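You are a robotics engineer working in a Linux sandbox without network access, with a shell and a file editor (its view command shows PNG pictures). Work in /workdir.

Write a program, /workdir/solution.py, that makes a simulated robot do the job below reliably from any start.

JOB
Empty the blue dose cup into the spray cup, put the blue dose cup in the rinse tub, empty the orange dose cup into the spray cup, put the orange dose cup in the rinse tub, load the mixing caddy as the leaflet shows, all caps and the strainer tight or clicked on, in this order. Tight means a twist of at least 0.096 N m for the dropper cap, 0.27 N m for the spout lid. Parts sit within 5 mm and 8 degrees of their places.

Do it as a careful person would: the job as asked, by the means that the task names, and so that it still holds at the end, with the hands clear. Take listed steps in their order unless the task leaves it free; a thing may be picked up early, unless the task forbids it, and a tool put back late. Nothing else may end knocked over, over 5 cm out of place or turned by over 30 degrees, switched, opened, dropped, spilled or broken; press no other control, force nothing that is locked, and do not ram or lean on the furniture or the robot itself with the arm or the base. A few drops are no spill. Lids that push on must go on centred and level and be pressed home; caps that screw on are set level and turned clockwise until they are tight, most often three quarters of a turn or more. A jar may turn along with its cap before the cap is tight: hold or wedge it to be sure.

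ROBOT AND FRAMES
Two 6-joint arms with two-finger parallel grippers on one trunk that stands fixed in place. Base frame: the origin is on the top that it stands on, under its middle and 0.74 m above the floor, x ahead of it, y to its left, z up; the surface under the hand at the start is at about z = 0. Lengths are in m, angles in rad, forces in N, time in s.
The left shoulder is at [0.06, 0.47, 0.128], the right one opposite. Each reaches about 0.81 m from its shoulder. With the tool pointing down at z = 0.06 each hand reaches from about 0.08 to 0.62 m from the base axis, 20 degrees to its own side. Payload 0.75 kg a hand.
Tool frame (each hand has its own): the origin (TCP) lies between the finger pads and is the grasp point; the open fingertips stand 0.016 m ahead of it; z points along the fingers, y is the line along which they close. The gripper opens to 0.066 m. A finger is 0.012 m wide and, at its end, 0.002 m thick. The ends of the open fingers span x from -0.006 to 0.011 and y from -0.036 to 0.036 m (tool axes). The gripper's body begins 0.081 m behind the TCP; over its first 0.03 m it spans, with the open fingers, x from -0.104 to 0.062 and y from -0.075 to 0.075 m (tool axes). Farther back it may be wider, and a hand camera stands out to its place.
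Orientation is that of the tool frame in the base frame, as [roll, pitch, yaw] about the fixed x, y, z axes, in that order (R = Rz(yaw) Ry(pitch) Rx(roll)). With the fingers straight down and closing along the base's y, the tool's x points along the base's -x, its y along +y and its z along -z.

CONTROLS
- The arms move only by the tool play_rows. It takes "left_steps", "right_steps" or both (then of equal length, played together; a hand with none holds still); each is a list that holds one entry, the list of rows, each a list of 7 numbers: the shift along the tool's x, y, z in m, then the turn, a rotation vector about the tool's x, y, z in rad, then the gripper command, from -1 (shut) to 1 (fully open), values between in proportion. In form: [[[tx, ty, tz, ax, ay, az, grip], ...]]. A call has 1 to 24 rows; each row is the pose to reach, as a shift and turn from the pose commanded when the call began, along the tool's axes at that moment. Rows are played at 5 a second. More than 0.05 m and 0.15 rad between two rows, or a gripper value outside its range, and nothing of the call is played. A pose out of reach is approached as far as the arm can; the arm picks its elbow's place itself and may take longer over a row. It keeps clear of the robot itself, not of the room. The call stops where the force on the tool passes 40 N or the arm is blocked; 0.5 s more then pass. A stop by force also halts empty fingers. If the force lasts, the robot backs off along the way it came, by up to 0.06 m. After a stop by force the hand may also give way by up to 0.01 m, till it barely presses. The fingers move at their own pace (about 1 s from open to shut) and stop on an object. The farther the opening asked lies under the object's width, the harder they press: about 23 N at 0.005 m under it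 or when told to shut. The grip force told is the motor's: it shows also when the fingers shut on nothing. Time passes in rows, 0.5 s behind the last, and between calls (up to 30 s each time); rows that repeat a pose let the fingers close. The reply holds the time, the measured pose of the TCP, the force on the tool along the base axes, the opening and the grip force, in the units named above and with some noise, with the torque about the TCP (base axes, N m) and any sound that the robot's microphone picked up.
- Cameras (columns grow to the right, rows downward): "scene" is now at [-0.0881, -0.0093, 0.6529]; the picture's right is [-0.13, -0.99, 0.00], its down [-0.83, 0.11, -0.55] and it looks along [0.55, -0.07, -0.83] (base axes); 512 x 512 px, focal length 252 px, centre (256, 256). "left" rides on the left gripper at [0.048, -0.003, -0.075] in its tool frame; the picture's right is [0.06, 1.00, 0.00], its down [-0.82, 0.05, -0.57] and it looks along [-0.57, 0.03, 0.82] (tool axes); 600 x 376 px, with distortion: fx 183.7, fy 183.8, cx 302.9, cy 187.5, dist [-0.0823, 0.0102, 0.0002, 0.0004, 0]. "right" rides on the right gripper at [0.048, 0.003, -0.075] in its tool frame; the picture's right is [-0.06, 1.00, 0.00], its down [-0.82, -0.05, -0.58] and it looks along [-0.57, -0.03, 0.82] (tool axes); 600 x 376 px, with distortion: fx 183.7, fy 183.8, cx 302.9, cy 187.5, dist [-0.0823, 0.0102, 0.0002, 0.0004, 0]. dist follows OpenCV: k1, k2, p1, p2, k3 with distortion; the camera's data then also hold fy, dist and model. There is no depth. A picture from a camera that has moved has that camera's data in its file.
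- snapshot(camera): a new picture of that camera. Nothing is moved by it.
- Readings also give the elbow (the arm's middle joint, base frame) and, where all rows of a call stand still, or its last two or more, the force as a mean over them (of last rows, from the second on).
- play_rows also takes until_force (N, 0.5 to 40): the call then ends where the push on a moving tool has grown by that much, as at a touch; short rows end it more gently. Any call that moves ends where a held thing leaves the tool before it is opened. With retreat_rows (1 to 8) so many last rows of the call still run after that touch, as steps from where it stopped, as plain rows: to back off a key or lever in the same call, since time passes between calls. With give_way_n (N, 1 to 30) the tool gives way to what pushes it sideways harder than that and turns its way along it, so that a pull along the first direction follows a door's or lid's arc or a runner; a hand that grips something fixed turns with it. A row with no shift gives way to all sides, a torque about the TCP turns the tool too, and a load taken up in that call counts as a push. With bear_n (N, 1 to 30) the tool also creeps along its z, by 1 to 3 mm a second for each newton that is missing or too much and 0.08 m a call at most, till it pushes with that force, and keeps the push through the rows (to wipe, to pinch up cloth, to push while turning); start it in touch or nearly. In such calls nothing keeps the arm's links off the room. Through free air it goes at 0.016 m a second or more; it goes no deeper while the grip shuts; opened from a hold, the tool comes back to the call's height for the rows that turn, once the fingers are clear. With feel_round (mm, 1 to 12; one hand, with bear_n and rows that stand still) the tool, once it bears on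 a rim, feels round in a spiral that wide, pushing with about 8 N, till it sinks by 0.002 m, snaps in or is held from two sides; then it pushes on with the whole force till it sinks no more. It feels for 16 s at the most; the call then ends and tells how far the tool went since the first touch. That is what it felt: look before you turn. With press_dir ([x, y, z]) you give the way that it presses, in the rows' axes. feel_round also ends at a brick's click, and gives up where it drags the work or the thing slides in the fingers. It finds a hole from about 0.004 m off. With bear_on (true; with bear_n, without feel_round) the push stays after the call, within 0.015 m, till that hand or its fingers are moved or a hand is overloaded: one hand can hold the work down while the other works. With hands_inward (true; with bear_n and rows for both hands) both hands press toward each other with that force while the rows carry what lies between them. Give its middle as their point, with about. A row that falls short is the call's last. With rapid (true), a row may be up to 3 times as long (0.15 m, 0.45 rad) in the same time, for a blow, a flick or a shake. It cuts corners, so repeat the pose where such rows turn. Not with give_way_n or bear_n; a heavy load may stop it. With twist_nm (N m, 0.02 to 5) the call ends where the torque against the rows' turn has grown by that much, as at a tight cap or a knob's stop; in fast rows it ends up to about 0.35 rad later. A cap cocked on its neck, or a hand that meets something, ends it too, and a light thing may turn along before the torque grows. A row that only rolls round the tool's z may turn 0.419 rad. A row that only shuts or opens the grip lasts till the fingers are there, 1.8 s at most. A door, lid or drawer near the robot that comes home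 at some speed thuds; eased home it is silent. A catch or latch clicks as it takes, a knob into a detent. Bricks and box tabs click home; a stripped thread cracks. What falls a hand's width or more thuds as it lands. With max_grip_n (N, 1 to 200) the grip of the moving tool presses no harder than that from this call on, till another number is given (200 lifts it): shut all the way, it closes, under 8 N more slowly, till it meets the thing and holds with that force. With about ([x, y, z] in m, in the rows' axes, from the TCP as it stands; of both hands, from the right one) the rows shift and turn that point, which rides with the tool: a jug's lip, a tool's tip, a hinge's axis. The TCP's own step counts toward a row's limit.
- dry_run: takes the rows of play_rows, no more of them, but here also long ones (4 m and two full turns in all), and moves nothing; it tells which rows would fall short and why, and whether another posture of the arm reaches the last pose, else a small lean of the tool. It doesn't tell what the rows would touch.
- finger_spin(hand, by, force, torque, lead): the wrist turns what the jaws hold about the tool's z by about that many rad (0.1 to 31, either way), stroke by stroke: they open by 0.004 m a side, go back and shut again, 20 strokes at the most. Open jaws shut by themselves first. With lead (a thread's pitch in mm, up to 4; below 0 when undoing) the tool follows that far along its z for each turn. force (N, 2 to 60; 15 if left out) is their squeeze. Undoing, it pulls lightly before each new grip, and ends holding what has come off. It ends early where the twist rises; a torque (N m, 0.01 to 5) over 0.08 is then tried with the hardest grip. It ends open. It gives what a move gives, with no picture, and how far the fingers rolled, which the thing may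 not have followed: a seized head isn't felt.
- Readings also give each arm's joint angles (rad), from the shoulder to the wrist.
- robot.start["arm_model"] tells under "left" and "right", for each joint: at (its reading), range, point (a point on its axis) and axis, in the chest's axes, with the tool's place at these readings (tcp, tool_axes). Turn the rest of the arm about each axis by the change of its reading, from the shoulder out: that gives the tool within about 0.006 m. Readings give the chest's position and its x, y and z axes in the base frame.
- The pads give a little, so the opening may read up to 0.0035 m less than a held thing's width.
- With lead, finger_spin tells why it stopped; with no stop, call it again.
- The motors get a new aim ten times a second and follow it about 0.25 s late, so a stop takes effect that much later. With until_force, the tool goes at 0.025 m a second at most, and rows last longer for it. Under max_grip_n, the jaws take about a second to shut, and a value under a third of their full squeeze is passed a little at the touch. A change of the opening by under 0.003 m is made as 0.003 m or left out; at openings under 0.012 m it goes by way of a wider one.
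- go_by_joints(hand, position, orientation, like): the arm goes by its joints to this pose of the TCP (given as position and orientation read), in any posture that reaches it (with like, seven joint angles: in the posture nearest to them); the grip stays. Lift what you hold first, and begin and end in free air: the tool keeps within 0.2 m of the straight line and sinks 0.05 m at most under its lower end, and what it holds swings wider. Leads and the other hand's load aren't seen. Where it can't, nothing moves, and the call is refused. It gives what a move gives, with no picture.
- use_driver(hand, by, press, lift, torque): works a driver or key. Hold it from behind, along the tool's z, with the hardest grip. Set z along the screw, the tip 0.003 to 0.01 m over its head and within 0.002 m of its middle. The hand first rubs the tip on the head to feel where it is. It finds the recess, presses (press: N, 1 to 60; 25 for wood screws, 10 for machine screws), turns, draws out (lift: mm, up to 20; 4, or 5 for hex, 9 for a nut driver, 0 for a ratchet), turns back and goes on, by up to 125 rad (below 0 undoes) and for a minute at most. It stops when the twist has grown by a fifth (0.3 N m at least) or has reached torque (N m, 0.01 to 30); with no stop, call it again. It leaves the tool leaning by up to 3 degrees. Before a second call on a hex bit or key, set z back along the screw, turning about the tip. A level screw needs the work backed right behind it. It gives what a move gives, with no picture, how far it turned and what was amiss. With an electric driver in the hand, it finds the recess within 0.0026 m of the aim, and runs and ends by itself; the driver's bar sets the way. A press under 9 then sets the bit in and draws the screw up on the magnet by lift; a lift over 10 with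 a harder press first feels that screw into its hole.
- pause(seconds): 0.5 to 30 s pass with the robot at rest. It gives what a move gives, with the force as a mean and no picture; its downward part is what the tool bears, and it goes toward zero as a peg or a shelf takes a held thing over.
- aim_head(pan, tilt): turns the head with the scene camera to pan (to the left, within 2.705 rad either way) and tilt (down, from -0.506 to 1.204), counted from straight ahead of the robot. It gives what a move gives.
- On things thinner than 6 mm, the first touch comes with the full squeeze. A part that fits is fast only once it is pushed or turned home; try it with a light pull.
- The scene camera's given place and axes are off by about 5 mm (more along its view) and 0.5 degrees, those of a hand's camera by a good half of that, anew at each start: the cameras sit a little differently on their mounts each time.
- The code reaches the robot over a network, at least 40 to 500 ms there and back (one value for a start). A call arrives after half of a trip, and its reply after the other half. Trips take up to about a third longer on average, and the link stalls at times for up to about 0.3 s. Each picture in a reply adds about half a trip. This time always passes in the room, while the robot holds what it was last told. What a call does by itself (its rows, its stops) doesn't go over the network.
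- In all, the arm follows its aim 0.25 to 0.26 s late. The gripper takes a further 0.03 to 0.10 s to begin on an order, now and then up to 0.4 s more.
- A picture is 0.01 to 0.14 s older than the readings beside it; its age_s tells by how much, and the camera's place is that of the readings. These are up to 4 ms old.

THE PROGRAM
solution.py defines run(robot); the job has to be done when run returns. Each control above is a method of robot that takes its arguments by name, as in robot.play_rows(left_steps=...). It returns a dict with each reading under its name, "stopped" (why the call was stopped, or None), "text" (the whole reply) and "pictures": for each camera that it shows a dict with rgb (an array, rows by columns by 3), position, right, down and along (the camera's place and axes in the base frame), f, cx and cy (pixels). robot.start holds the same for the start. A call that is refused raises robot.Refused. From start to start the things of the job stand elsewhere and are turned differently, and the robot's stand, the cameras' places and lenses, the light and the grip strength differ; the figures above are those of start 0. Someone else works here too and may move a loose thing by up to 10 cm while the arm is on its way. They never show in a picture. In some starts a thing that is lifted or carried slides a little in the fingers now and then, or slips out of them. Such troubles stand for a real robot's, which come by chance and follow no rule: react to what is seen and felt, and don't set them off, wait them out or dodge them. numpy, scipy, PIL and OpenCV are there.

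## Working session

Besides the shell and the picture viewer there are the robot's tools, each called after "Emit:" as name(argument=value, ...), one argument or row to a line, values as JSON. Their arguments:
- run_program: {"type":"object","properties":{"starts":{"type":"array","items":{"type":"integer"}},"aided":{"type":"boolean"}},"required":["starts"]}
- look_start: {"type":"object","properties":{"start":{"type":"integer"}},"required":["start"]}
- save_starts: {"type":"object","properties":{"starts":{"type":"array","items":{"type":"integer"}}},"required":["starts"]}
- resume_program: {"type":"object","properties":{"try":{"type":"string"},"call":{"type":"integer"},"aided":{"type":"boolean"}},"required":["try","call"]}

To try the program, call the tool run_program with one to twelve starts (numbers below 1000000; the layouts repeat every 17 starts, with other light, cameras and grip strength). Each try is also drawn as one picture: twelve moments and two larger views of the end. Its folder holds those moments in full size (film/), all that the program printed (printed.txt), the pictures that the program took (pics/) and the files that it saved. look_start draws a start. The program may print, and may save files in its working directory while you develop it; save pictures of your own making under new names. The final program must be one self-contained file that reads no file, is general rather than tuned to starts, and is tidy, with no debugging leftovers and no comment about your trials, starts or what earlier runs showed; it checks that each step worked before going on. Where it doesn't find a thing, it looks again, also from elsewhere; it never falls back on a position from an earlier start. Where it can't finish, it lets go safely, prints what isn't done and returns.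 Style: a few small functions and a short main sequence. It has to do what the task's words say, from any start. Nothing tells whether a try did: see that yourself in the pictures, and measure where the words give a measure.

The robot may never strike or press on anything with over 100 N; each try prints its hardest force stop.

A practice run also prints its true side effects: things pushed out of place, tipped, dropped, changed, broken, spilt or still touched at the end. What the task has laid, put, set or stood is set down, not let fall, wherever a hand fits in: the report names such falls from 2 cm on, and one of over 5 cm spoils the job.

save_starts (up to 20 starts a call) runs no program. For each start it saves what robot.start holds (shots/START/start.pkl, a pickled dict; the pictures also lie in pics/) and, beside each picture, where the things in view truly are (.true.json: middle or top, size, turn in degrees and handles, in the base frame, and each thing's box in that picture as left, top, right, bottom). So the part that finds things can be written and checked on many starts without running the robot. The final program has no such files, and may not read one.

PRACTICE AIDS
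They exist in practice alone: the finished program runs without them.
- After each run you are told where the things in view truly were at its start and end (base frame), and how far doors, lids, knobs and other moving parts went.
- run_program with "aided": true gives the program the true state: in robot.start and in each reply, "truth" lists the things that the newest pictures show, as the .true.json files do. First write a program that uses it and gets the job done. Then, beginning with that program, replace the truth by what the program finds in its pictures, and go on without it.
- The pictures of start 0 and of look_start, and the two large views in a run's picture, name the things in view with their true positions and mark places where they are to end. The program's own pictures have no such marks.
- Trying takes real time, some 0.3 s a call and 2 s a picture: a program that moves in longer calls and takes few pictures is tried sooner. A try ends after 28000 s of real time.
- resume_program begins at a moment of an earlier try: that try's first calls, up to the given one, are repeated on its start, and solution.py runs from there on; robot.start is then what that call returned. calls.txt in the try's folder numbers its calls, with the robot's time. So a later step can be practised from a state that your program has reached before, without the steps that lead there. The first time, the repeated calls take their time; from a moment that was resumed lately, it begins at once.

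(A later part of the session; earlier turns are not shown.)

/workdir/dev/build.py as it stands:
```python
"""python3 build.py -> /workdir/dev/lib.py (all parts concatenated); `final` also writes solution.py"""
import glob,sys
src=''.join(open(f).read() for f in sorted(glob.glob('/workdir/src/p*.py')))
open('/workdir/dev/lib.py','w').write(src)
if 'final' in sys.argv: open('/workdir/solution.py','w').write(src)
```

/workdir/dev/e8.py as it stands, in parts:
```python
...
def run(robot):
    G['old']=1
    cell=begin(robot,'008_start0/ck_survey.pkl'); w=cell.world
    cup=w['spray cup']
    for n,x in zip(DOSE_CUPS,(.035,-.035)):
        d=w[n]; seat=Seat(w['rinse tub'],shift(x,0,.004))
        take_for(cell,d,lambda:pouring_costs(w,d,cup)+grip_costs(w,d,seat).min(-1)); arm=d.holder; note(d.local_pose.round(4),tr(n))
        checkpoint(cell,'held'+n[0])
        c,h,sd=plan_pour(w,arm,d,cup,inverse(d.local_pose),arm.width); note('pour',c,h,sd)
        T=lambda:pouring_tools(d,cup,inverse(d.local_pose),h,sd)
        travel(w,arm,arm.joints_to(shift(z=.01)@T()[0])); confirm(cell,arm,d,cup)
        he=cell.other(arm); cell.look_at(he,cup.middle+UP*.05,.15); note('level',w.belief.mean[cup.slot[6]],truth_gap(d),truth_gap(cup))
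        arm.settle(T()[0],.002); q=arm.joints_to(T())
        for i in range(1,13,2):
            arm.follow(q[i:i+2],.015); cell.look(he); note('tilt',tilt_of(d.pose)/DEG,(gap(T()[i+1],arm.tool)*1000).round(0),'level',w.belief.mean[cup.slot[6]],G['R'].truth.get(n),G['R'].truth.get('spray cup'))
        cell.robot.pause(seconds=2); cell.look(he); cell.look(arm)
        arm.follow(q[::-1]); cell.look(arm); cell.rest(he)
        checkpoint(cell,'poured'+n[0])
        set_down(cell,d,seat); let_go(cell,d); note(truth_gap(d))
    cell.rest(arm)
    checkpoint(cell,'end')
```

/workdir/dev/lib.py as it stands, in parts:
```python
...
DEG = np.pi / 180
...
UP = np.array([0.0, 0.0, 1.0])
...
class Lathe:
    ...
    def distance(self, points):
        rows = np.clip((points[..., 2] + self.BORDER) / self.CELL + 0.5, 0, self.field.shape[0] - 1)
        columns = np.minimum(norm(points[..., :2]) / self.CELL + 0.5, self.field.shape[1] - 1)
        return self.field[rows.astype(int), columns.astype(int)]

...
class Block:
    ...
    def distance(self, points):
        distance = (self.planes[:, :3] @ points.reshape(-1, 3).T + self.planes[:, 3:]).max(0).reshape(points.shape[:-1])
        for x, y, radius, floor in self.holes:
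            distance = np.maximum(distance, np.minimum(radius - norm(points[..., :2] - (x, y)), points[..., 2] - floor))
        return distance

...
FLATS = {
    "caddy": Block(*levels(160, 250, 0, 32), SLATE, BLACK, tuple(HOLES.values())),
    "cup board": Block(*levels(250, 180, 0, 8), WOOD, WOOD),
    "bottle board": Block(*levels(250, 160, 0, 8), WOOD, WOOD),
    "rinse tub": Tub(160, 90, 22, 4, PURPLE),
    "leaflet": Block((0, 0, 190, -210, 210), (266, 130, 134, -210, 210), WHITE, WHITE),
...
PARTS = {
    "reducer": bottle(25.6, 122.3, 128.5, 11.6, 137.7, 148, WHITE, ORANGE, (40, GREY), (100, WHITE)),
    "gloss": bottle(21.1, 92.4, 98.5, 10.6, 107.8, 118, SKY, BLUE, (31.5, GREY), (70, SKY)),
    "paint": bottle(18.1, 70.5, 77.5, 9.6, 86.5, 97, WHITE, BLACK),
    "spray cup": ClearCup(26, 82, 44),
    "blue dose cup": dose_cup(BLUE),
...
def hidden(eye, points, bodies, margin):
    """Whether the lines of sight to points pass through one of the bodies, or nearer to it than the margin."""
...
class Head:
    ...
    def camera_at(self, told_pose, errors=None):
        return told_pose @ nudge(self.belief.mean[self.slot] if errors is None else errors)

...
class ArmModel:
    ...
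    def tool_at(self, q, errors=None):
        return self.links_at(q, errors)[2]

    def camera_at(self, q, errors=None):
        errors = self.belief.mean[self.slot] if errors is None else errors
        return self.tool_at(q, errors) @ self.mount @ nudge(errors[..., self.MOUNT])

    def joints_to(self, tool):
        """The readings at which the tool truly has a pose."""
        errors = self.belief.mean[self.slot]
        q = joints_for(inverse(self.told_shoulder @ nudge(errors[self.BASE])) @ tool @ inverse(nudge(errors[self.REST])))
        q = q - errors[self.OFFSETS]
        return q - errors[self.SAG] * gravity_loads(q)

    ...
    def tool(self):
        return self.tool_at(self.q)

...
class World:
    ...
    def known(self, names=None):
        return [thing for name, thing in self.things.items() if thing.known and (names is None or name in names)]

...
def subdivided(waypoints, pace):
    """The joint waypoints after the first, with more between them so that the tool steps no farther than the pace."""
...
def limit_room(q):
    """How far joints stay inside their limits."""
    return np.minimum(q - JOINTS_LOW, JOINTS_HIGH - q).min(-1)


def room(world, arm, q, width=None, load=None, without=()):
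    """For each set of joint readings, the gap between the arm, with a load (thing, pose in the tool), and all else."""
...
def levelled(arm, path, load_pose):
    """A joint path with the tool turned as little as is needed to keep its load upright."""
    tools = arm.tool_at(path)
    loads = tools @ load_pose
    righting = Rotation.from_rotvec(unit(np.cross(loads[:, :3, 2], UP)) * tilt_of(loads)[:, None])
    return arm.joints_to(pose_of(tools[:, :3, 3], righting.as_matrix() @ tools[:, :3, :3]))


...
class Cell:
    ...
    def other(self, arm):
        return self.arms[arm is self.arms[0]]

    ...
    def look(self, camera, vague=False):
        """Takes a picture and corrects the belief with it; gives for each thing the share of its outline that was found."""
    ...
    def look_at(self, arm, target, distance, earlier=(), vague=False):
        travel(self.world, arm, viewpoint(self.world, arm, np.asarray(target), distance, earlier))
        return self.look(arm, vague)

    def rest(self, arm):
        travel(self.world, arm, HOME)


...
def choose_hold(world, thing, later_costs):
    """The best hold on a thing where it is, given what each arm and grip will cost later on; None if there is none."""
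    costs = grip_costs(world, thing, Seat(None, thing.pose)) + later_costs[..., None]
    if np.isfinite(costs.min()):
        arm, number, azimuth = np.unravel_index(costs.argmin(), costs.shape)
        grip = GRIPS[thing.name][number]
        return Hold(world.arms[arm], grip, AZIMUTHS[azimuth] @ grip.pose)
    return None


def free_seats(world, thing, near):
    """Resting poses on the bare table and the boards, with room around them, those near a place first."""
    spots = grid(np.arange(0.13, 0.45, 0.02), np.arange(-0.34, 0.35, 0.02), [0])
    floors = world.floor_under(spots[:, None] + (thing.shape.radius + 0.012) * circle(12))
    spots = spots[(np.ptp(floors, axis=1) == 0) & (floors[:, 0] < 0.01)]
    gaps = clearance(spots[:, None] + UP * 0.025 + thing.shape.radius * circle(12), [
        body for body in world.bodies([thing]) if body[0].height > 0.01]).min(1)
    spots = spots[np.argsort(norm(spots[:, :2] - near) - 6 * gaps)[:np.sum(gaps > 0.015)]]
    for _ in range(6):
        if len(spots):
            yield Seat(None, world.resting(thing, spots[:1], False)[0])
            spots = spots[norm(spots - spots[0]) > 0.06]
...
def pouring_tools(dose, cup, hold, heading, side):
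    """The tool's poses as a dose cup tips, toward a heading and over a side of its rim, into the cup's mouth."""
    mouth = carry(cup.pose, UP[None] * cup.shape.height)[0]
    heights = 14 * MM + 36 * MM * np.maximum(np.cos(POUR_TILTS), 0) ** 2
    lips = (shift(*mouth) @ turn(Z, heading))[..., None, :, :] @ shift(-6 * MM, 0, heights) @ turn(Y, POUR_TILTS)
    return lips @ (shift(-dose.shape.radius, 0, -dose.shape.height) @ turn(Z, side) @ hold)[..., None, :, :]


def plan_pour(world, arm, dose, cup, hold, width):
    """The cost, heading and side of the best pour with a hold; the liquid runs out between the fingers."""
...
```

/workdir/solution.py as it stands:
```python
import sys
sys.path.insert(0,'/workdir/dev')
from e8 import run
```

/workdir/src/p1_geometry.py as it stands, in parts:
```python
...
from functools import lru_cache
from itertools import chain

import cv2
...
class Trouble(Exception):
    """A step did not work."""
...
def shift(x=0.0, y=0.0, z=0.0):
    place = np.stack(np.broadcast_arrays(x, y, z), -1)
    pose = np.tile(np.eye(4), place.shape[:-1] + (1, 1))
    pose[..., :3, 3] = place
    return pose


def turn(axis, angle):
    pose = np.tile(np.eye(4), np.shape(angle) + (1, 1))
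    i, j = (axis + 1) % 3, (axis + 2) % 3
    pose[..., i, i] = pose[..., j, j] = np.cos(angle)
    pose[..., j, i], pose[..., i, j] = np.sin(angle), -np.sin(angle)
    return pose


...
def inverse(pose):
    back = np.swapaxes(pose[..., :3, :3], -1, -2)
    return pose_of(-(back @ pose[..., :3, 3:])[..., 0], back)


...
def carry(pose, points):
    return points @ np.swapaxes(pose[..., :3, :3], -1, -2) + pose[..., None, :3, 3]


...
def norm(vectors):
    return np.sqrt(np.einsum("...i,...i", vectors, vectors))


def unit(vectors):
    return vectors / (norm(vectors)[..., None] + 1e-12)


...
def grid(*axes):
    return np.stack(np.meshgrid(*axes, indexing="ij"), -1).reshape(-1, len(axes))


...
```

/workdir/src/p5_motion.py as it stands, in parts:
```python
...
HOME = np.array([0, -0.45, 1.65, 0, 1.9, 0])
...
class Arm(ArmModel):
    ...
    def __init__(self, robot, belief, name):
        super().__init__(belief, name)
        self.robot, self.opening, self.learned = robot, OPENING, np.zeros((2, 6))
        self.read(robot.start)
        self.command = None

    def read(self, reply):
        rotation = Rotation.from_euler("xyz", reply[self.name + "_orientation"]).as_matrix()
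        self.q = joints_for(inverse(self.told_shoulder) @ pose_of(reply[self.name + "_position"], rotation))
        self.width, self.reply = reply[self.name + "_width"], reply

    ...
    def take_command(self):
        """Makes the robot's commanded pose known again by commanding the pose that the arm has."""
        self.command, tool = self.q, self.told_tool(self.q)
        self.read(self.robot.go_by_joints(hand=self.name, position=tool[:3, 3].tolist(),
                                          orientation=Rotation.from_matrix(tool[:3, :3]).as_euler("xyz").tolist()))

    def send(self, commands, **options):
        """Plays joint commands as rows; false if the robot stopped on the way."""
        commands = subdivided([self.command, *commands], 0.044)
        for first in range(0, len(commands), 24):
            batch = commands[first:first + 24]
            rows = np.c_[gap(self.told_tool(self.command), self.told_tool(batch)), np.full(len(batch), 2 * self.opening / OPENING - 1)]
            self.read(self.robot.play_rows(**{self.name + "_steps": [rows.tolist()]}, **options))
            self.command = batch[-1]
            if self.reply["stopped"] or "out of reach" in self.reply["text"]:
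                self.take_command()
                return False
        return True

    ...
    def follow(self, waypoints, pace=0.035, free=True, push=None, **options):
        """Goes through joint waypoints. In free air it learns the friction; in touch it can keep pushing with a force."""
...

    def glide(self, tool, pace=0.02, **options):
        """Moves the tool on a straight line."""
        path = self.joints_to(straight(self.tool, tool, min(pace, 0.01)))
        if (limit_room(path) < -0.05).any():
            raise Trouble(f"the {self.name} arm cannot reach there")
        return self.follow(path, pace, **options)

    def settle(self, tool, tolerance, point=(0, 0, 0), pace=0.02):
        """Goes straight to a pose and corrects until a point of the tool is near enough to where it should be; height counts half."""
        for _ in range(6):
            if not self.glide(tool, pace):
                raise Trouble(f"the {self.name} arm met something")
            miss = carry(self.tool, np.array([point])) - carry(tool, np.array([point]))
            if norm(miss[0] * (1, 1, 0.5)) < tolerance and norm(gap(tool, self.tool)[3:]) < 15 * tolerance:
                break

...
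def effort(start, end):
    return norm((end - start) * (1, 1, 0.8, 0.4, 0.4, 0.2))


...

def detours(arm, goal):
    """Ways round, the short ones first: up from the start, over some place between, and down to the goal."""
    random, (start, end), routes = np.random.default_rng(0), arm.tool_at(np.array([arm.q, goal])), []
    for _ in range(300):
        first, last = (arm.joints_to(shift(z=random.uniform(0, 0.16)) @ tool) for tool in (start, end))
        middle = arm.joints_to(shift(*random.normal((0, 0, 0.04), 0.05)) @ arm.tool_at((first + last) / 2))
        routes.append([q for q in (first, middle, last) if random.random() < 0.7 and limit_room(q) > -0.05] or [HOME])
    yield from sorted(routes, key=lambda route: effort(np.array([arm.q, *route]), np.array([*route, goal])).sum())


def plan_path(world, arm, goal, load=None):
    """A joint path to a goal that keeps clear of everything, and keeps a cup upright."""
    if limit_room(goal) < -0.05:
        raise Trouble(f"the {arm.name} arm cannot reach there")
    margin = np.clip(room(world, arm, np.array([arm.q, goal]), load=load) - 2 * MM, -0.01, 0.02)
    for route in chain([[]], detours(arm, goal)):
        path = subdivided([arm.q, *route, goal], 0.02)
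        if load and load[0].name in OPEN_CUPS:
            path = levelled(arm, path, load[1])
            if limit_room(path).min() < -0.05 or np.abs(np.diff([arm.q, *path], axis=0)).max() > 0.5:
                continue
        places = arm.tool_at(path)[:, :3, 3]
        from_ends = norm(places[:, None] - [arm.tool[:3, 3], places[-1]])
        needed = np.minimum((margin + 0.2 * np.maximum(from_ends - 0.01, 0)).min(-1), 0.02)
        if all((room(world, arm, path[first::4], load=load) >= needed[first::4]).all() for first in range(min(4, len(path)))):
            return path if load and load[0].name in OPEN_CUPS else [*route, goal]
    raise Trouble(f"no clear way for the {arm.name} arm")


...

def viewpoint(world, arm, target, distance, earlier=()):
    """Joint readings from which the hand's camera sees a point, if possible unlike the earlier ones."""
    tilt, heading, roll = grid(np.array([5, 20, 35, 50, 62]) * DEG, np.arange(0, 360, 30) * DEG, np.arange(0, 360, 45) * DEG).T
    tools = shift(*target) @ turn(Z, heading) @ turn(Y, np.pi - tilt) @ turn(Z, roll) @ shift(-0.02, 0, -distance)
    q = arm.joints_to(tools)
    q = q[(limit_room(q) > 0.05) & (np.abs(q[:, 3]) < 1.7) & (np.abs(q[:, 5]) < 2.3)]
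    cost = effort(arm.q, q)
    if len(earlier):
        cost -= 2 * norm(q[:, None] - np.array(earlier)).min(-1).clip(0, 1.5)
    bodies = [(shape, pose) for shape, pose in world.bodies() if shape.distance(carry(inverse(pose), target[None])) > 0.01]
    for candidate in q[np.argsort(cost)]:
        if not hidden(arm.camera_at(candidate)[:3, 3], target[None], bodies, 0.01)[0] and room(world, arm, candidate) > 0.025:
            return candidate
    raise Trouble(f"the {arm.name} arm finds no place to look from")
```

Emit:
resume_program(
  try="008_start0",
  call=45,
  aided=true,
)

```text
start 0: the program ran to its end; ended at 125 s after 9 calls; force stops 0; side effects: mx dose gloss is still touched; picture: runs/017_start0/film.png
truly, at the start (base frame, m): blue dose cup middle [0.354, 0.075, 0.03], turned -21.0 degrees; spray cup middle [0.48, 0.043, 0.045], turned 119.0 degrees; rinse tub inside top [0.322, 0.349, 0.004], turned -71.0 degrees; orange dose cup middle [0.566, 0.284, 0.022], turned -128.0 degrees; mixing caddy middle [0.336, -0.1, 0.016], turned -90.0 degrees; reducer dropper middle [0.458, -0.338, 0.082], turned 135.0 degrees; gloss dropper middle [0.333, -0.378, 0.067], turned -90.0 degrees; paint dropper middle [0.266, -0.489, 0.049], turned -98.0 degrees; dropper cap middle [0.509, -0.433, 0.01], turned 20.0 degrees; dropper cap middle [0.245, -0.295, 0.018], turned 90.0 degrees; dropper cap middle [0.475, -0.137, 0.01], turned -108.0 degrees; spout lid middle [0.194, 0.203, 0.022], turned -176.0 degrees; paint strainer middle [0.234, -0.04, 0.007], turned -22.0 degrees; dust cap middle [0.565, 0.18, 0.014], turned -24.0 degrees; cup board middle [0.336, 0.15, 0.004], turned -90.0 degrees; polishing cloth middle [0.338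, -0.624, 0.017], its own corners [[0.346, -0.633, 0.001], [0.391, -0.539, 0.001], [0.364, -0.552, 0.034], [0.264, -0.756, 0.001]], 26% lying open
truly, at the end (base frame, m): blue dose cup middle [0.355, 0.075, 0.053], turned -21.0 degrees; spray cup middle [0.48, 0.043, 0.045], turned 119.0 degrees; rinse tub inside top [0.322, 0.349, 0.004], turned -71.0 degrees; orange dose cup middle [0.566, 0.284, 0.022], turned -128.0 degrees; mixing caddy middle [0.336, -0.1, 0.016], turned -90.0 degrees; reducer dropper middle [0.458, -0.338, 0.082], turned 135.0 degrees; gloss dropper middle [0.333, -0.378, 0.067], turned -90.0 degrees; paint dropper middle [0.266, -0.489, 0.049], turned -98.0 degrees; dropper cap middle [0.509, -0.433, 0.01], turned 20.0 degrees; dropper cap middle [0.245, -0.295, 0.018], turned 90.0 degrees; dropper cap middle [0.475, -0.137, 0.01], turned -108.0 degrees; spout lid middle [0.194, 0.203, 0.022], turned -176.0 degrees; paint strainer middle [0.234, -0.04, 0.007], turned -22.0 degrees; dust cap middle [0.565, 0.18, 0.014], turned -24.0 degrees; cup board middle [0.336, 0.15, 0.004], turned -90.0 degrees; rinse tub middle [0.322, 0.349, 0.011], turned -71.0 degrees
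ile "/workdir/dev/tr.py", line 90, in run
    try: f(robot)
         ~^^^^^^^
  File "/workdir/dev/e8.py", line 13, in run
    travel(w,arm,arm.joints_to(shift(z=.01)@T()[0])); confirm(cell,arm,d,cup)
    ~~~~~~^^^^^^^^^^^^^^^^^^^^^^^^^^^^^^^^^^^^^^^^^^
  File "/workdir/dev/lib.py", line 1100, in travel
    if not arm.follow(plan_path(world, arm, goal, load), 0.022 if load else 0.035):
                      ~~~~~~~~~^^^^^^^^^^^^^^^^^^^^^^^^
  File "/workdir/dev/lib.py", line 1094, in plan_path
    raise Trouble(f"no clear way for the {arm.name} arm")
lib.Trouble: no clear way for the left arm

real 13 cpu 3 calls 54
```

```bash
cd /workdir/runs/017_start0; cut -c1-260 out.txt | sed -n 12,100p
```

```text
 [ 0.      0.      0.      1.    ]] ([0.355, 0.075, 0.053], -21.0, 1, [0.03, 0.075])
[  54] CHECKPOINT heldb call 54
[  54] pour 1.6902028040539065 0.7853981633974483 -4.358123457893761
[  54] Traceback (most recent call last):
  File "/workdir/dev/tr.py", line 90, in run
    try: f(robot)
         ~^^^^^^^
  File "/workdir/dev/e8.py", line 13, in run
    travel(w,arm,arm.joints_to(shift(z=.01)@T()[0])); confirm(cell,arm,d,cup)
    ~~~~~~^^^^^^^^^^^^^^^^^^^^^^^^^^^^^^^^^^^^^^^^^^
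  File "/workdir/dev/lib.py", line 1100, in travel
    if not arm.follow(plan_path(world, arm, goal, load), 0.022 if load else 0.035):
                      ~~~~~~~~~^^^^^^^^^^^^^^^^^^^^^^^^
  File "/workdir/dev/lib.py", line 1094, in plan_path
    raise Trouble(f"no clear way for the {arm.name} arm")
lib.Trouble: no clear way for the left arm
```

```bash
cd /workdir/dev; export OMP_NUM_THREADS=1; cat > ck.py <<'E'
from dv import *
def load(path):
    import glob
    a,b=path.split('/'); cell,n=pickle.load(open(glob.glob(f'/workdir/runs/{a}*')[0]+f'/ck_{b}.pkl','rb'))
    for t in cell.world.things.values(): t.shape={**FLATS,**PARTS}[t.name]
    return cell
E
python3 - <<'E'
from ck import *
cell=load('017/heldb'); w=cell.world; arm=cell.arms[0]; d=w['blue dose cup']; cup=w['spray cup']
c,h,sd=plan_pour(w,arm,d,cup,inverse(d.local_pose),arm.width); T=pouring_tools(d,cup,inverse(d.local_pose),h,sd)
goal=arm.joints_to(shift(z=.01)@T[0]); print(arm.q,goal,arm.joints_to(T)); load=(d,d.local_pose)
path=subdivided([arm.q,goal],.02); p=levelled(arm,path,load[1]); print(np.c_[p,limit_room(p),room(w,arm,p,load=load)])
E
```

```text
[-0.6654  0.6014  1.4024 -0.7108  1.3197 -1.1795] [-1.0526  0.8192  0.7607  0.6809  1.395   1.7551] [[-1.0527  0.8211  0.7906  0.6847  1.3704  1.7347]
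 [-1.0065  0.7807  0.7997  0.5085  1.3332  1.7723]
 [-0.9535  0.7479  0.8172  0.3265  1.2951  1.8158]
 [-0.8954  0.7239  0.8418  0.1383  1.2586  1.8689]
 [-0.8342  0.7105  0.8696 -0.056   1.2289  1.9334]
 [-0.7719  0.7091  0.8964 -0.2542  1.2122  2.0079]
 [-0.7111  0.7208  0.9179 -0.4526  1.2138  2.0873]
 [-0.6539  0.7451  0.9314 -0.646   1.2359  2.1635]
 [-0.6023  0.7809  0.9356 -0.8301  1.277   2.2287]
 [-0.5577  0.8259  0.9311 -1.0036  1.3326  2.2775]
 [-0.5214  0.8785  0.9211 -1.168   1.3959  2.3105]
 [-0.4941  0.9379  0.9082 -1.326   1.4621  2.3303]
 [-0.4763  1.0023  0.8926 -1.4801  1.5287  2.3376]]
[[-0.6654  0.6301  1.3581 -0.6993  1.3684 -1.1598  0.5399  0.0137]
 [-0.6674  0.6538  1.3194 -0.6848  1.4073 -1.136   0.5162  0.0098]
 [-0.6699  0.6781  1.279  -0.6701  1.4468 -1.1121  0.4919  0.0069]
 [-0.6729  0.7031  1.2369 -0.6552  1.487  -1.0883  0.4669  0.0047]
 [-0.6763  0.7288  1.193  -0.64    1.528  -1.0644  0.4412  0.0037]
 [-0.6802  0.7554  1.147  -0.6247  1.5697 -1.0403  0.4146  0.0032]
 [-0.6845  0.7828  1.0988 -0.6093  1.6123 -1.0161  0.3872  0.0026]
 [-0.6893  0.8113  1.0482 -0.5937  1.6559 -0.9916  0.3587  0.0026]
 [-0.6945  0.8409  0.9947 -0.5781  1.7007 -0.967   0.3291  0.0029]
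 [-0.7002  0.872   0.938  -0.5624  1.7469 -0.9422  0.298   0.0047]
 [-0.7062  0.9049  0.8774 -0.5467  1.7947 -0.9172  0.2651  0.0065]
 [-0.7127  0.94    0.8118 -0.5311  1.8446 -0.8922  0.23    0.0072]
 [-0.7195  0.978   0.7398 -0.5159  1.8974 -0.8675  0.192   0.0032]
 [-0.7267  1.0206  0.6586 -0.5014  1.9542 -0.8437  0.1494 -0.0018]
 [-0.7343  1.0704  0.5621 -0.4885  2.0178 -0.8221  0.0621 -0.0037]
 [-0.7423  1.1364  0.4327 -0.4801  2.0962 -0.8076 -0.0673 -0.0065]
 [-0.7505  1.2525  0.2017 -0.4902  2.2201 -0.8211 -0.2983 -0.0085]
 [-0.7591  1.254   0.2017 -0.4619  2.2408 -0.766  -0.2983 -0.0123]
 [-0.7679  1.2554  0.2017 -0.4316  2.2605 -0.7091 -0.2983 -0.0148]
 [-0.777   1.2565  0.2017 -0.3993  2.279  -0.6505 -0.2983 -0.019 ]
 [-0.7864  1.2575  0.2017 -0.3649  2.2963 -0.59   -0.2983 -0.022 ]
 [-0.796   1.2584  0.2017 -0.3285  2.3122 -0.5277 -0.2983 -0.0218]
 [-0.8058  1.259   0.2016 -0.2902  2.3265 -0.4635 -0.2984 -0.026 ]
 [-0.8157  1.2595  0.2016 -0.25    2.3392 -0.3977 -0.2984 -0.026 ]
 [-0.8258  1.2597  0.2016 -0.2082  2.3501 -0.3302 -0.2984 -0.0258]
 [-0.836   1.2598  0.2016 -0.1648  2.3592 -0.2613 -0.2984 -0.0283]
 [-0.8463  1.2598  0.2016 -0.1203  2.3663 -0.1911 -0.2984 -0.023 ]
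 [-0.8567  1.2595  0.2016 -0.0747  2.3714 -0.12   -0.2984 -0.0165]
 [-0.867   1.2591  0.2016 -0.0284  2.3743 -0.0481 -0.2984 -0.01  ]
 [-0.8774  1.2585  0.2016  0.0182  2.3751  0.0241 -0.2984 -0.0053]
 [-0.8877  1.2577  0.2016  0.0648  2.3737  0.0965 -0.2984  0.001 ]
 [-0.8979  1.2567  0.2016  0.1111  2.3701  0.1686 -0.2984  0.0035]
 [-0.908   1.2555  0.2016  0.1567  2.3644  0.2402 -0.2984  0.0042]
 [-0.918   1.2542  0.2016  0.2013  2.3566  0.311  -0.2984  0.005 ]
 [-0.9279  1.2526  0.2016  0.2446  2.3468  0.3806 -0.2984  0.0055]
 [-0.9375  1.2509  0.2016  0.2864  2.3351  0.449  -0.2984 -0.0002]
 [-0.9469  1.249   0.2017  0.3265  2.3215  0.5158 -0.2983 -0.0055]
 [-0.956   1.2469  0.2017  0.3647  2.3062  0.581  -0.2983 -0.003 ]
 [-0.9649  1.2446  0.2017  0.4008  2.2894  0.6445 -0.2983 -0.0007]
 [-0.9735  1.2421  0.2017  0.4348  2.2711  0.7062 -0.2983  0.0018]
 [-0.9817  1.2395  0.2017  0.4667  2.2516  0.766  -0.2983  0.004 ]
 [-0.9896  1.2366  0.2017  0.4964  2.2308  0.824  -0.2983  0.0068]
 [-0.997   1.2335  0.2017  0.5239  2.2091  0.8803 -0.2983  0.0095]
 [-1.0042  1.2303  0.2017  0.5493  2.1864  0.9348 -0.2983  0.0132]
 [-1.0109  1.2268  0.2017  0.5725  2.1629  0.9877 -0.2983  0.0174]
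 [-1.0171  1.2231  0.2017  0.5937  2.1388  1.039  -0.2983  0.0186]
 [-1.023   1.2193  0.2017  0.613   2.1141  1.0888 -0.2983  0.0174]
 [-1.0284  1.2152  0.2017  0.6303  2.089   1.1372 -0.2983  0.0156]
 [-1.0334  1.2109  0.2017  0.6457  2.0636  1.1842 -0.2983  0.0134]
 [-1.0379  1.2065  0.2017  0.6594  2.0379  1.2301 -0.2983  0.0113]
 [-1.042   1.2018  0.2017  0.6714  2.0121  1.2748 -0.2983  0.0087]
 [-1.0457  1.197   0.2018  0.6817  1.9862  1.3185 -0.2982  0.0058]
 [-1.0489  1.1919  0.2018  0.6904  1.9603  1.3613 -0.2982  0.0023]
 [-1.0517  1.1867  0.2018  0.6977  1.9345  1.4032 -0.2982 -0.0018]
 [-1.054   1.1813  0.2018  0.7034  1.9089  1.4443 -0.2982 -0.0058]
 [-1.056   1.1756  0.2018  0.7078  1.8835  1.4846 -0.2982 -0.0065]
 [-1.0575  1.1699  0.2018  0.7109  1.8585  1.5243 -0.2982 -0.0088]
 [-1.0587  1.1639  0.2018  0.7126  1.8337  1.5634 -0.2982 -0.0123]
 [-1.0594  1.0667  0.3858  0.7008  1.7386  1.5407 -0.1142 -0.0138]
 [-1.0599  1.0191  0.4692  0.6981  1.6824  1.5518 -0.0308 -0.0135]
 [-1.0599  0.9825  0.5301  0.6968  1.6354  1.5701  0.0301 -0.01  ]
 [-1.0597  0.9515  0.5793  0.6959  1.5933  1.5919  0.0793 -0.0075]
 [-1.0592  0.9242  0.6208  0.6948  1.5546  1.616   0.1208 -0.0048]
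 [-1.0583  0.8996  0.6566  0.6933  1.5187  1.6416  0.1566 -0.0015]
 [-1.0572  0.8771  0.6878  0.6913  1.4849  1.6686  0.1878  0.0025]
 [-1.0559  0.8564  0.7152  0.6886  1.4532  1.6965  0.2152  0.0065]
 [-1.0544  0.8372  0.7394  0.6851  1.4232  1.7254  0.2394  0.0105]
 [-1.0526  0.8192  0.7607  0.6809  1.395   1.7551  0.2607  0.0145]]
```

```bash
cd /workdir; python3 - <<'E'
s=open('src/p5_motion.py').read()
a=s.index('def detours'); b=s.index('def plan_path')
s=s[:a]+'''def detours(arm, goal):
    """Ways round, the short ones first: up from the start, in toward the arm's easy reach, and out and down to the goal."""
    random, ends, routes = np.random.default_rng(0), arm.tool_at(np.array([arm.q, goal])), []
    shoulder = arm.told_shoulder[:3, 3]
    easy = shoulder + 0.36 * unit((ends[:, :3, 3].mean(0) - shoulder) * (1, 1, 0)) + 0.08 * UP
    for _ in range(300):
        lifted = shift(z=random.uniform(0, 0.16, 2)) @ ends
        drawn_in = shift(*(random.random() * (random.normal(easy, 0.05) - lifted[:, :3, 3])).T) @ lifted
        stops = arm.joints_to(np.array([lifted[0], *drawn_in, lifted[1]]))
        routes.append([q for q in stops if random.random() < 0.65 and limit_room(q) > -0.05] or [HOME])
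    yield from sorted(routes, key=lambda route: effort(np.array([arm.q, *route]), np.array([*route, goal])).sum())


'''+s[b:]
open('src/p5_motion.py','w').write(s)
E
cd dev; python3 build.py; export OMP_NUM_THREADS=1; python3 - <<'E'
from ck import *
cell=load('017/heldb'); w=cell.world; arm=cell.arms[0]; d=w['blue dose cup']; cup=w['spray cup']
c,h,sd=plan_pour(w,arm,d,cup,inverse(d.local_pose),arm.width); T=pouring_tools(d,cup,inverse(d.local_pose),h,sd)
goal=arm.joints_to(shift(z=.01)@T[0]); load=(d,d.local_pose); t0=time.time()
p=plan_path(w,arm,goal,load); print(time.time()-t0,len(p),arm.tool_at(p[::8])[:,:3,3])
E
```

```text
0.4214751720428467 82 [[0.3607 0.0814 0.0815]
 [0.3061 0.1354 0.1306]
 [0.3036 0.1398 0.1236]
 [0.3062 0.1435 0.121 ]
 [0.3128 0.1451 0.1235]
 [0.3221 0.144  0.1314]
 [0.3329 0.1395 0.1451]
 [0.3434 0.1315 0.1646]
 [0.3521 0.12   0.1898]
 [0.3574 0.1056 0.2203]
 [0.4534 0.0269 0.1451]]
```

Emit:
resume_program(
  try="008_start0",
  call=45,
  aided=true,
)

```text
start 0: the program ran to its end; ended at 149 s after 16 calls; force stops 0; side effects: mx dose gloss is still touched; picture: runs/018_start0/film.png
truly, at the start (base frame, m): blue dose cup middle [0.354, 0.075, 0.03], turned -21.0 degrees; spray cup middle [0.48, 0.043, 0.045], turned 119.0 degrees; rinse tub inside top [0.322, 0.349, 0.004], turned -71.0 degrees; orange dose cup middle [0.566, 0.284, 0.022], turned -128.0 degrees; mixing caddy middle [0.336, -0.1, 0.016], turned -90.0 degrees; reducer dropper middle [0.458, -0.338, 0.082], turned 135.0 degrees; gloss dropper middle [0.333, -0.378, 0.067], turned -90.0 degrees; paint dropper middle [0.266, -0.489, 0.049], turned -98.0 degrees; dropper cap middle [0.509, -0.433, 0.01], turned 20.0 degrees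; dropper cap middle [0.245, -0.295, 0.018], turned 90.0 degrees; dropper cap middle [0.475, -0.137, 0.01], turned -108.0 degrees; spout lid middle [0.194, 0.203, 0.022], turned -176.0 degrees; paint strainer middle [0.234, -0.04, 0.007], turned -22.0 degrees; dust cap middle [0.565, 0.18, 0.014], turned -24.0 degrees; cup board middle [0.336, 0.15, 0.004], turned -90.0 degrees; polishing cloth middle [0.338, -0.624, 0.017], its own corners [[0.346, -0.633, 0.001], [0.391, -0.539, 0.001], [0.364, -0.552, 0.034], [0.264, -0.756, 0.001]], 26% lying open
truly, at the end (base frame, m): blue dose cup middle [0.465, 0.016, 0.12], turned 130.0 degrees; spray cup middle [0.48, 0.043, 0.045], turned 119.0 degrees; rinse tub inside top [0.322, 0.349, 0.004], turned -71.0 degrees; orange dose cup middle [0.566, 0.284, 0.022], turned -128.0 degrees; mixing caddy middle [0.336, -0.1, 0.016], turned -90.0 degrees; reducer dropper middle [0.458, -0.338, 0.082], turned 135.0 degrees; gloss dropper middle [0.333, -0.378, 0.067], turned -90.0 degrees; paint dropper middle [0.266, -0.489, 0.049], turned -98.0 degrees; dropper cap middle [0.509, -0.433, 0.01], turned 20.0 degrees; dropper cap middle [0.245, -0.295, 0.018], turned 90.0 degrees; dropper cap middle [0.475, -0.137, 0.01], turned -108.0 degrees; spout lid middle [0.194, 0.203, 0.022], turned -176.0 degrees; paint strainer middle [0.234, -0.04, 0.007], turned -22.0 degrees; dust cap middle [0.565, 0.18, 0.014], turned -24.0 degrees; mixing leaflet middle [0.626, -0.1, 0.133], turned -90.0 degrees; cup board middle [0.336, 0.15, 0.004], turned -90.0 degrees
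er(arm); cell.look_at(he,cup.middle+UP*.05,.15); note('level',w.belief.mean[cup.slot[6]],truth_gap(d),truth_gap(cup))
                        ~~~~~~~~~~~~^^^^^^^^^^^^^^^^^^^^^^^^^^
  File "/workdir/dev/lib.py", line 1162, in look_at
    travel(self.world, arm, viewpoint(self.world, arm, np.asarray(target), distance, earlier))
                            ~~~~~~~~~^^^^^^^^^^^^^^^^^^^^^^^^^^^^^^^^^^^^^^^^^^^^^^^^^^^^^^^^
  File "/workdir/dev/lib.py", line 1120, in viewpoint
    raise Trouble(f"the {arm.name} arm finds no place to look from")
lib.Trouble: the right arm finds no place to look from

real 25 cpu 4 calls 61
```

```bash
cd /workdir/runs/018_start0; cut -c1-300 out.txt | sed -n 12,100p
```

```text
 [ 0.      0.      0.      1.    ]] ([0.354, 0.076, 0.049], -22.0, 0, [0.027, 0.071])
[  56] CHECKPOINT heldb call 56
[  56] pour 1.6895690377242267 0.7853981633974483 -4.36183120773722
[  61] look left dtool [-0.4  3.3 -0.9] rinse:44(1.1,0.1) bluse:66 orase:94(1.3,0.0)
[  61] Traceback (most recent call last):
  File "/workdir/dev/tr.py", line 90, in run
    try: f(robot)
         ~^^^^^^^
  File "/workdir/dev/e8.py", line 14, in run
    he=cell.other(arm); cell.look_at(he,cup.middle+UP*.05,.15); note('level',w.belief.mean[cup.slot[6]],truth_gap(d),truth_gap(cup))
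                        ~~~~~~~~~~~~^^^^^^^^^^^^^^^^^^^^^^^^^^
  File "/workdir/dev/lib.py", line 1162, in look_at
    travel(self.world, arm, viewpoint(self.world, arm, np.asarray(target), distance, earlier))
                            ~~~~~~~~~^^^^^^^^^^^^^^^^^^^^^^^^^^^^^^^^^^^^^^^^^^^^^^^^^^^^^^^^
  File "/workdir/dev/lib.py", line 1120, in viewpoint
    raise Trouble(f"the {arm.name} arm finds no place to look from")
lib.Trouble: the right arm finds no place to look from
```

```bash
cd /workdir; python3 - <<'E'
s=open('src/p5_motion.py').read()
a=s.index('def viewpoint')
s=s[:a]+'''def viewpoint(world, arm, target, distance, earlier=()):
    """Joint readings from which the hand's camera sees a point, from farther off if need be, and if possible unlike earlier ones."""
    tilt, heading, roll, farther = grid(np.array([5, 20, 35, 50, 62, 75]) * DEG, np.arange(0, 360, 30) * DEG,
                                        np.arange(0, 360, 45) * DEG, [1, 1.4, 2]).T
    q = arm.joints_to(shift(*target) @ turn(Z, heading) @ turn(Y, np.pi - tilt) @ turn(Z, roll) @ shift(-0.02, 0, -distance * farther))
    costs = effort(arm.q, q) + 8 * farther + np.where((limit_room(q) > 0.05) & (np.abs(q[:, 3::2]) < (1.7, 2.3)).all(-1), 0, np.inf)
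    if len(earlier):
        costs -= 2 * norm(q[:, None] - np.array(earlier)).min(-1).clip(0, 1.5)
    bodies = world.bodies() + [body for other in world.arms if other is not arm for body in other.bodies()]
    bodies = [(shape, pose) for shape, pose in bodies if shape.distance(carry(inverse(pose), target[None])) > 0.012]
    for candidate in q[np.argsort(costs)[:np.isfinite(costs).sum()]]:
        if not hidden(arm.camera_at(candidate)[:3, 3], target[None], bodies, 0.01)[0] and room(world, arm, candidate) > 0.02:
            return candidate
    raise Trouble(f"the {arm.name} arm finds no place to look from")
'''
open('src/p5_motion.py','w').write(s)
E
cd dev; python3 build.py
```

```text
(no output)
```

Emit:
resume_program(
  try="008_start0",
  call=45,
  aided=true,
)

```text
start 0: the program ran to its end; ended at 148 s after 15 calls; force stops 0; side effects: mx dose gloss is still touched; picture: runs/019_start0/film.png
truly, at the start (base frame, m): blue dose cup middle [0.354, 0.075, 0.03], turned -21.0 degrees; spray cup middle [0.48, 0.043, 0.045], turned 119.0 degrees; rinse tub inside top [0.322, 0.349, 0.004], turned -71.0 degrees; orange dose cup middle [0.566, 0.284, 0.022], turned -128.0 degrees; mixing caddy middle [0.336, -0.1, 0.016], turned -90.0 degrees; reducer dropper middle [0.458, -0.338, 0.082], turned 135.0 degrees; gloss dropper middle [0.333, -0.378, 0.067], turned -90.0 degrees; paint dropper middle [0.266, -0.489, 0.049], turned -98.0 degrees; dropper cap middle [0.509, -0.433, 0.01], turned 20.0 degrees; dropper cap middle [0.245, -0.295, 0.018], turned 90.0 degrees; dropper cap middle [0.475, -0.137, 0.01], turned -108.0 degrees; spout lid middle [0.194, 0.203, 0.022], turned -176.0 degrees; paint strainer middle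 [0.234, -0.04, 0.007], turned -22.0 degrees; dust cap middle [0.565, 0.18, 0.014], turned -24.0 degrees; cup board middle [0.336, 0.15, 0.004], turned -90.0 degrees; polishing cloth middle [0.338, -0.624, 0.017], its own corners [[0.346, -0.633, 0.001], [0.391, -0.539, 0.001], [0.364, -0.552, 0.034], [0.264, -0.756, 0.001]], 26% lying open
truly, at the end (base frame, m): blue dose cup middle [0.467, 0.02, 0.124], turned 130.0 degrees; spray cup middle [0.48, 0.043, 0.045], turned 119.0 degrees; rinse tub inside top [0.322, 0.349, 0.004], turned -71.0 degrees; orange dose cup middle [0.566, 0.284, 0.022], turned -128.0 degrees; mixing caddy middle [0.336, -0.1, 0.016], turned -90.0 degrees; reducer dropper middle [0.458, -0.338, 0.082], turned 135.0 degrees; gloss dropper middle [0.333, -0.378, 0.067], turned -90.0 degrees; paint dropper middle [0.266, -0.489, 0.049], turned -98.0 degrees; dropper cap middle [0.509, -0.433, 0.01], turned 20.0 degrees; dropper cap middle [0.245, -0.295, 0.018], turned 90.0 degrees; dropper cap middle [0.475, -0.137, 0.01], turned -108.0 degrees; spout lid middle [0.194, 0.203, 0.022], turned -176.0 degrees; paint strainer middle [0.234, -0.04, 0.007], turned -22.0 degrees; dust cap middle [0.565, 0.18, 0.014], turned -24.0 degrees; mixing leaflet middle [0.626, -0.1, 0.133], turned -90.0 degrees; cup board middle [0.336, 0.15, 0.004], turned -90.0 degrees
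^^^^^^^^^^
  File "/workdir/dev/lib.py", line 1162, in look_at
    travel(self.world, arm, viewpoint(self.world, arm, np.asarray(target), distance, earlier))
    ~~~~~~^^^^^^^^^^^^^^^^^^^^^^^^^^^^^^^^^^^^^^^^^^^^^^^^^^^^^^^^^^^^^^^^^^^^^^^^^^^^^^^^^^^^
  File "/workdir/dev/lib.py", line 1103, in travel
    if not arm.follow(plan_path(world, arm, goal, load), 0.022 if load else 0.035):
                      ~~~~~~~~~^^^^^^^^^^^^^^^^^^^^^^^^
  File "/workdir/dev/lib.py", line 1097, in plan_path
    raise Trouble(f"no clear way for the {arm.name} arm")
lib.Trouble: no clear way for the right arm

real 28 cpu 6 calls 60
```

```bash
cd /workdir/runs/019_start0; cut -c1-300 out.txt | sed -n 12,100p | sed "s/'name': //; s/'size[^]]*\], //g; s/'box[^]]*\]//g"
```

```text
 [ 0.      0.      0.      1.    ]] ([0.353, 0.077, 0.051], -22.0, 1, [0.029, 0.074])
[  55] CHECKPOINT heldb call 55
[  55] pour 1.68591331388485 0.7853981633974483 -4.364346406500793
[  60] look left dtool [-0.7  3.2 -0.7] rinse:40(1.0,0.1) bluse:64 orase:94(1.3,0.0)
[  60] Traceback (most recent call last):
  File "/workdir/dev/tr.py", line 90, in run
    try: f(robot)
         ~^^^^^^^
  File "/workdir/dev/e8.py", line 14, in run
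    he=cell.other(arm); cell.look_at(he,cup.middle+UP*.05,.15); note('level',w.belief.mean[cup.slot[6]],truth_gap(d),truth_gap(cup))
                        ~~~~~~~~~~~~^^^^^^^^^^^^^^^^^^^^^^^^^^
  File "/workdir/dev/lib.py", line 1162, in look_at
    travel(self.world, arm, viewpoint(self.world, arm, np.asarray(target), distance, earlier))
    ~~~~~~^^^^^^^^^^^^^^^^^^^^^^^^^^^^^^^^^^^^^^^^^^^^^^^^^^^^^^^^^^^^^^^^^^^^^^^^^^^^^^^^^^^^
  File "/workdir/dev/lib.py", line 1103, in travel
    if not arm.follow(plan_path(world, arm, goal, load), 0.022 if load else 0.035):
                      ~~~~~~~~~^^^^^^^^^^^^^^^^^^^^^^^^
  File "/workdir/dev/lib.py", line 1097, in plan_path
    raise Trouble(f"no clear way for the {arm.name} arm")
lib.Trouble: no clear way for the right arm
```

```bash
cd /workdir; python3 - <<'E'
s=open('src/p5_motion.py').read()
s=s.replace('''    if limit_room(goal) < -0.05:
        raise Trouble(f"the {arm.name} arm cannot reach there")
    margin''','''    if limit_room(goal) < -0.05:
        return None
    margin''')
a=s.index('    raise Trouble(f"no clear way'); b=s.index('def viewpoint')
s=s[:a]+'''    return None


def travel(world, arm, *goals):
    """Moves an arm by its joints, round all that stands in the way, to the first of some goals that it can get to."""
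    load = next(((thing, thing.local_pose) for thing in world.known() if thing.holder is arm), None)
    for goal in goals:
        path = plan_path(world, arm, goal, load)
        if path is not None:
            return arm.go(path, 0.022 if load else 0.035)
    raise Trouble(f"no clear way for the {arm.name} arm")


'''+s[b:]
s=s.replace('def viewpoint(','def viewpoints(').replace('''            return candidate
    raise Trouble(f"the {arm.name} arm finds no place to look from")
''','''            yield candidate
''')
s=s.replace('''    def glide(self, tool, pace=0.02, **options):''','''    def go(self, waypoints, pace, **options):
        if not self.follow(waypoints, pace, **options):
            raise Trouble(f"the {self.name} arm was stopped: {self.stopped}")

    def glide(self, tool, pace=0.02, **options):''').replace("        return self.follow(path, pace, **options)","        self.go(path, pace, **options)").replace('''            if not self.glide(tool, pace):
                raise Trouble(f"the {self.name} arm met something")
''','''            self.glide(tool, pace)
''').replace('''                self.take_command()
                return False''','''                self.stopped = self.reply["stopped"] or "out of reach"
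                self.take_command()
                return False''').replace("        self.command = None\n","        self.command = self.stopped = self.grip = None\n")
open('src/p5_motion.py','w').write(s)
s=open('src/p6_looking.py').read()
s=s.replace("travel(self.world, arm, viewpoint(self.world, arm, np.asarray(target), distance, earlier))","travel(self.world, arm, *islice(viewpoints(self.world, arm, np.asarray(target), distance, earlier), 0, 24, 3))")
open('src/p6_looking.py','w').write(s)
s=open('src/p1_geometry.py').read()
s=s.replace("import chain\n","import chain, islice\n")
open('src/p1_geometry.py','w').write(s)
E
cd dev; python3 build.py; export OMP_NUM_THREADS=1; python3 - <<'E'
from ck import *
cell=load('019/heldb'); w=cell.world; arm,he=cell.arms; d=w['blue dose cup']; cup=w['spray cup']
c,h,sd=plan_pour(w,arm,d,cup,inverse(d.local_pose),arm.width); T=pouring_tools(d,cup,inverse(d.local_pose),h,sd)
arm.q=arm.joints_to(shift(z=.01)@T[0]); t0=time.time()
for q in islice(viewpoints(w,he,cup.middle+UP*.05,.15),0,24,3):
    p=plan_path(w,he,q); print(q,he.tool_at(q)[:3,3],he.camera_at(q)[:3,3],p is not None,round(time.time()-t0,1))
print(arm.tool[:3,2:])
E
```

```text
[ 1.5184  0.7694  1.2075 -1.3619  1.4594 -0.4525] [0.2762 0.0597 0.1359] [0.2121 0.0217 0.1881] False 2.5
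[[ 0.6222  0.4651]
 [ 0.1684  0.0214]
 [-0.7645  0.1329]]
```

```bash
cd /workdir/dev; python3 - <<'E'
s=open('e8.py').read()
s=s.replace("he=cell.other(arm); cell.look_at(he,cup.middle+UP*.05,.15); note","he=arm; note").replace("cell.look(he); cell.look(arm)","cell.look(w.head); cell.look(arm)").replace("; cell.rest(he)","")
open('e8.py','w').write(s)
E
```

```text
(no output)
```

Emit:
resume_program(
  try="008_start0",
  call=45,
  aided=true,
)

```text
start 0: the program ran to its end; ended at 314 s after 96 calls; force stops 0; side effects: none; picture: runs/020_start0/film.png
truly, at the start (base frame, m): blue dose cup middle [0.354, 0.075, 0.03], turned -21.0 degrees; spray cup middle [0.48, 0.043, 0.045], turned 119.0 degrees; rinse tub inside top [0.322, 0.349, 0.004], turned -71.0 degrees; orange dose cup middle [0.566, 0.284, 0.022], turned -128.0 degrees; mixing caddy middle [0.336, -0.1, 0.016], turned -90.0 degrees; reducer dropper middle [0.458, -0.338, 0.082], turned 135.0 degrees; gloss dropper middle [0.333, -0.378, 0.067], turned -90.0 degrees; paint dropper middle [0.266, -0.489, 0.049], turned -98.0 degrees; dropper cap middle [0.509, -0.433, 0.01], turned 20.0 degrees; dropper cap middle [0.245, -0.295, 0.018], turned 90.0 degrees; dropper cap middle [0.475, -0.137, 0.01], turned -108.0 degrees; spout lid middle [0.194, 0.203, 0.022], turned -176.0 degrees; paint strainer middle [0.234, -0.04, 0.007], turned -22.0 degrees; dust cap middle [0.565, 0.18, 0.014], turned -24.0 degrees; cup board middle [0.336, 0.15, 0.004], turned -90.0 degrees; polishing cloth middle [0.338, -0.624, 0.017], its own corners [[0.346, -0.633, 0.001], [0.391, -0.539, 0.001], [0.364, -0.552, 0.034], [0.264, -0.756, 0.001]], 26% lying open
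truly, at the end (base frame, m): blue dose cup middle [0.355, 0.359, 0.026], turned -98.0 degrees; spray cup middle [0.48, 0.043, 0.045], turned 119.0 degrees; rinse tub inside top [0.322, 0.349, 0.004], turned -71.0 degrees; orange dose cup middle [0.289, 0.336, 0.026], turned 16.0 degrees; mixing caddy middle [0.336, -0.1, 0.016], turned -90.0 degrees; reducer dropper middle [0.458, -0.338, 0.082], turned 135.0 degrees; gloss dropper middle [0.333, -0.378, 0.067], turned -90.0 degrees; paint dropper middle [0.266, -0.489, 0.049], turned -98.0 degrees; dropper cap middle [0.509, -0.433, 0.01], turned 20.0 degrees; dropper cap middle [0.245, -0.295, 0.018], turned 90.0 degrees; dropper cap middle [0.475, -0.137, 0.01], turned -108.0 degrees; spout lid middle [0.194, 0.203, 0.022], turned -176.0 degrees; paint strainer middle [0.234, -0.04, 0.007], turned -22.0 degrees; dust cap middle [0.565, 0.18, 0.014], turned -24.0 degrees; rinse tub middle [0.322, 0.349, 0.011], turned -71.0 degrees; polishing cloth middle [0.338, -0.624, 0.017], its own corners [[0.346, -0.633, 0.001], [0.391, -0.539, 0.001], [0.364, -0.552, 0.034], [0.264, -0.756, 0.001]], 26% lying open
real 243 cpu 18 calls 141
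```

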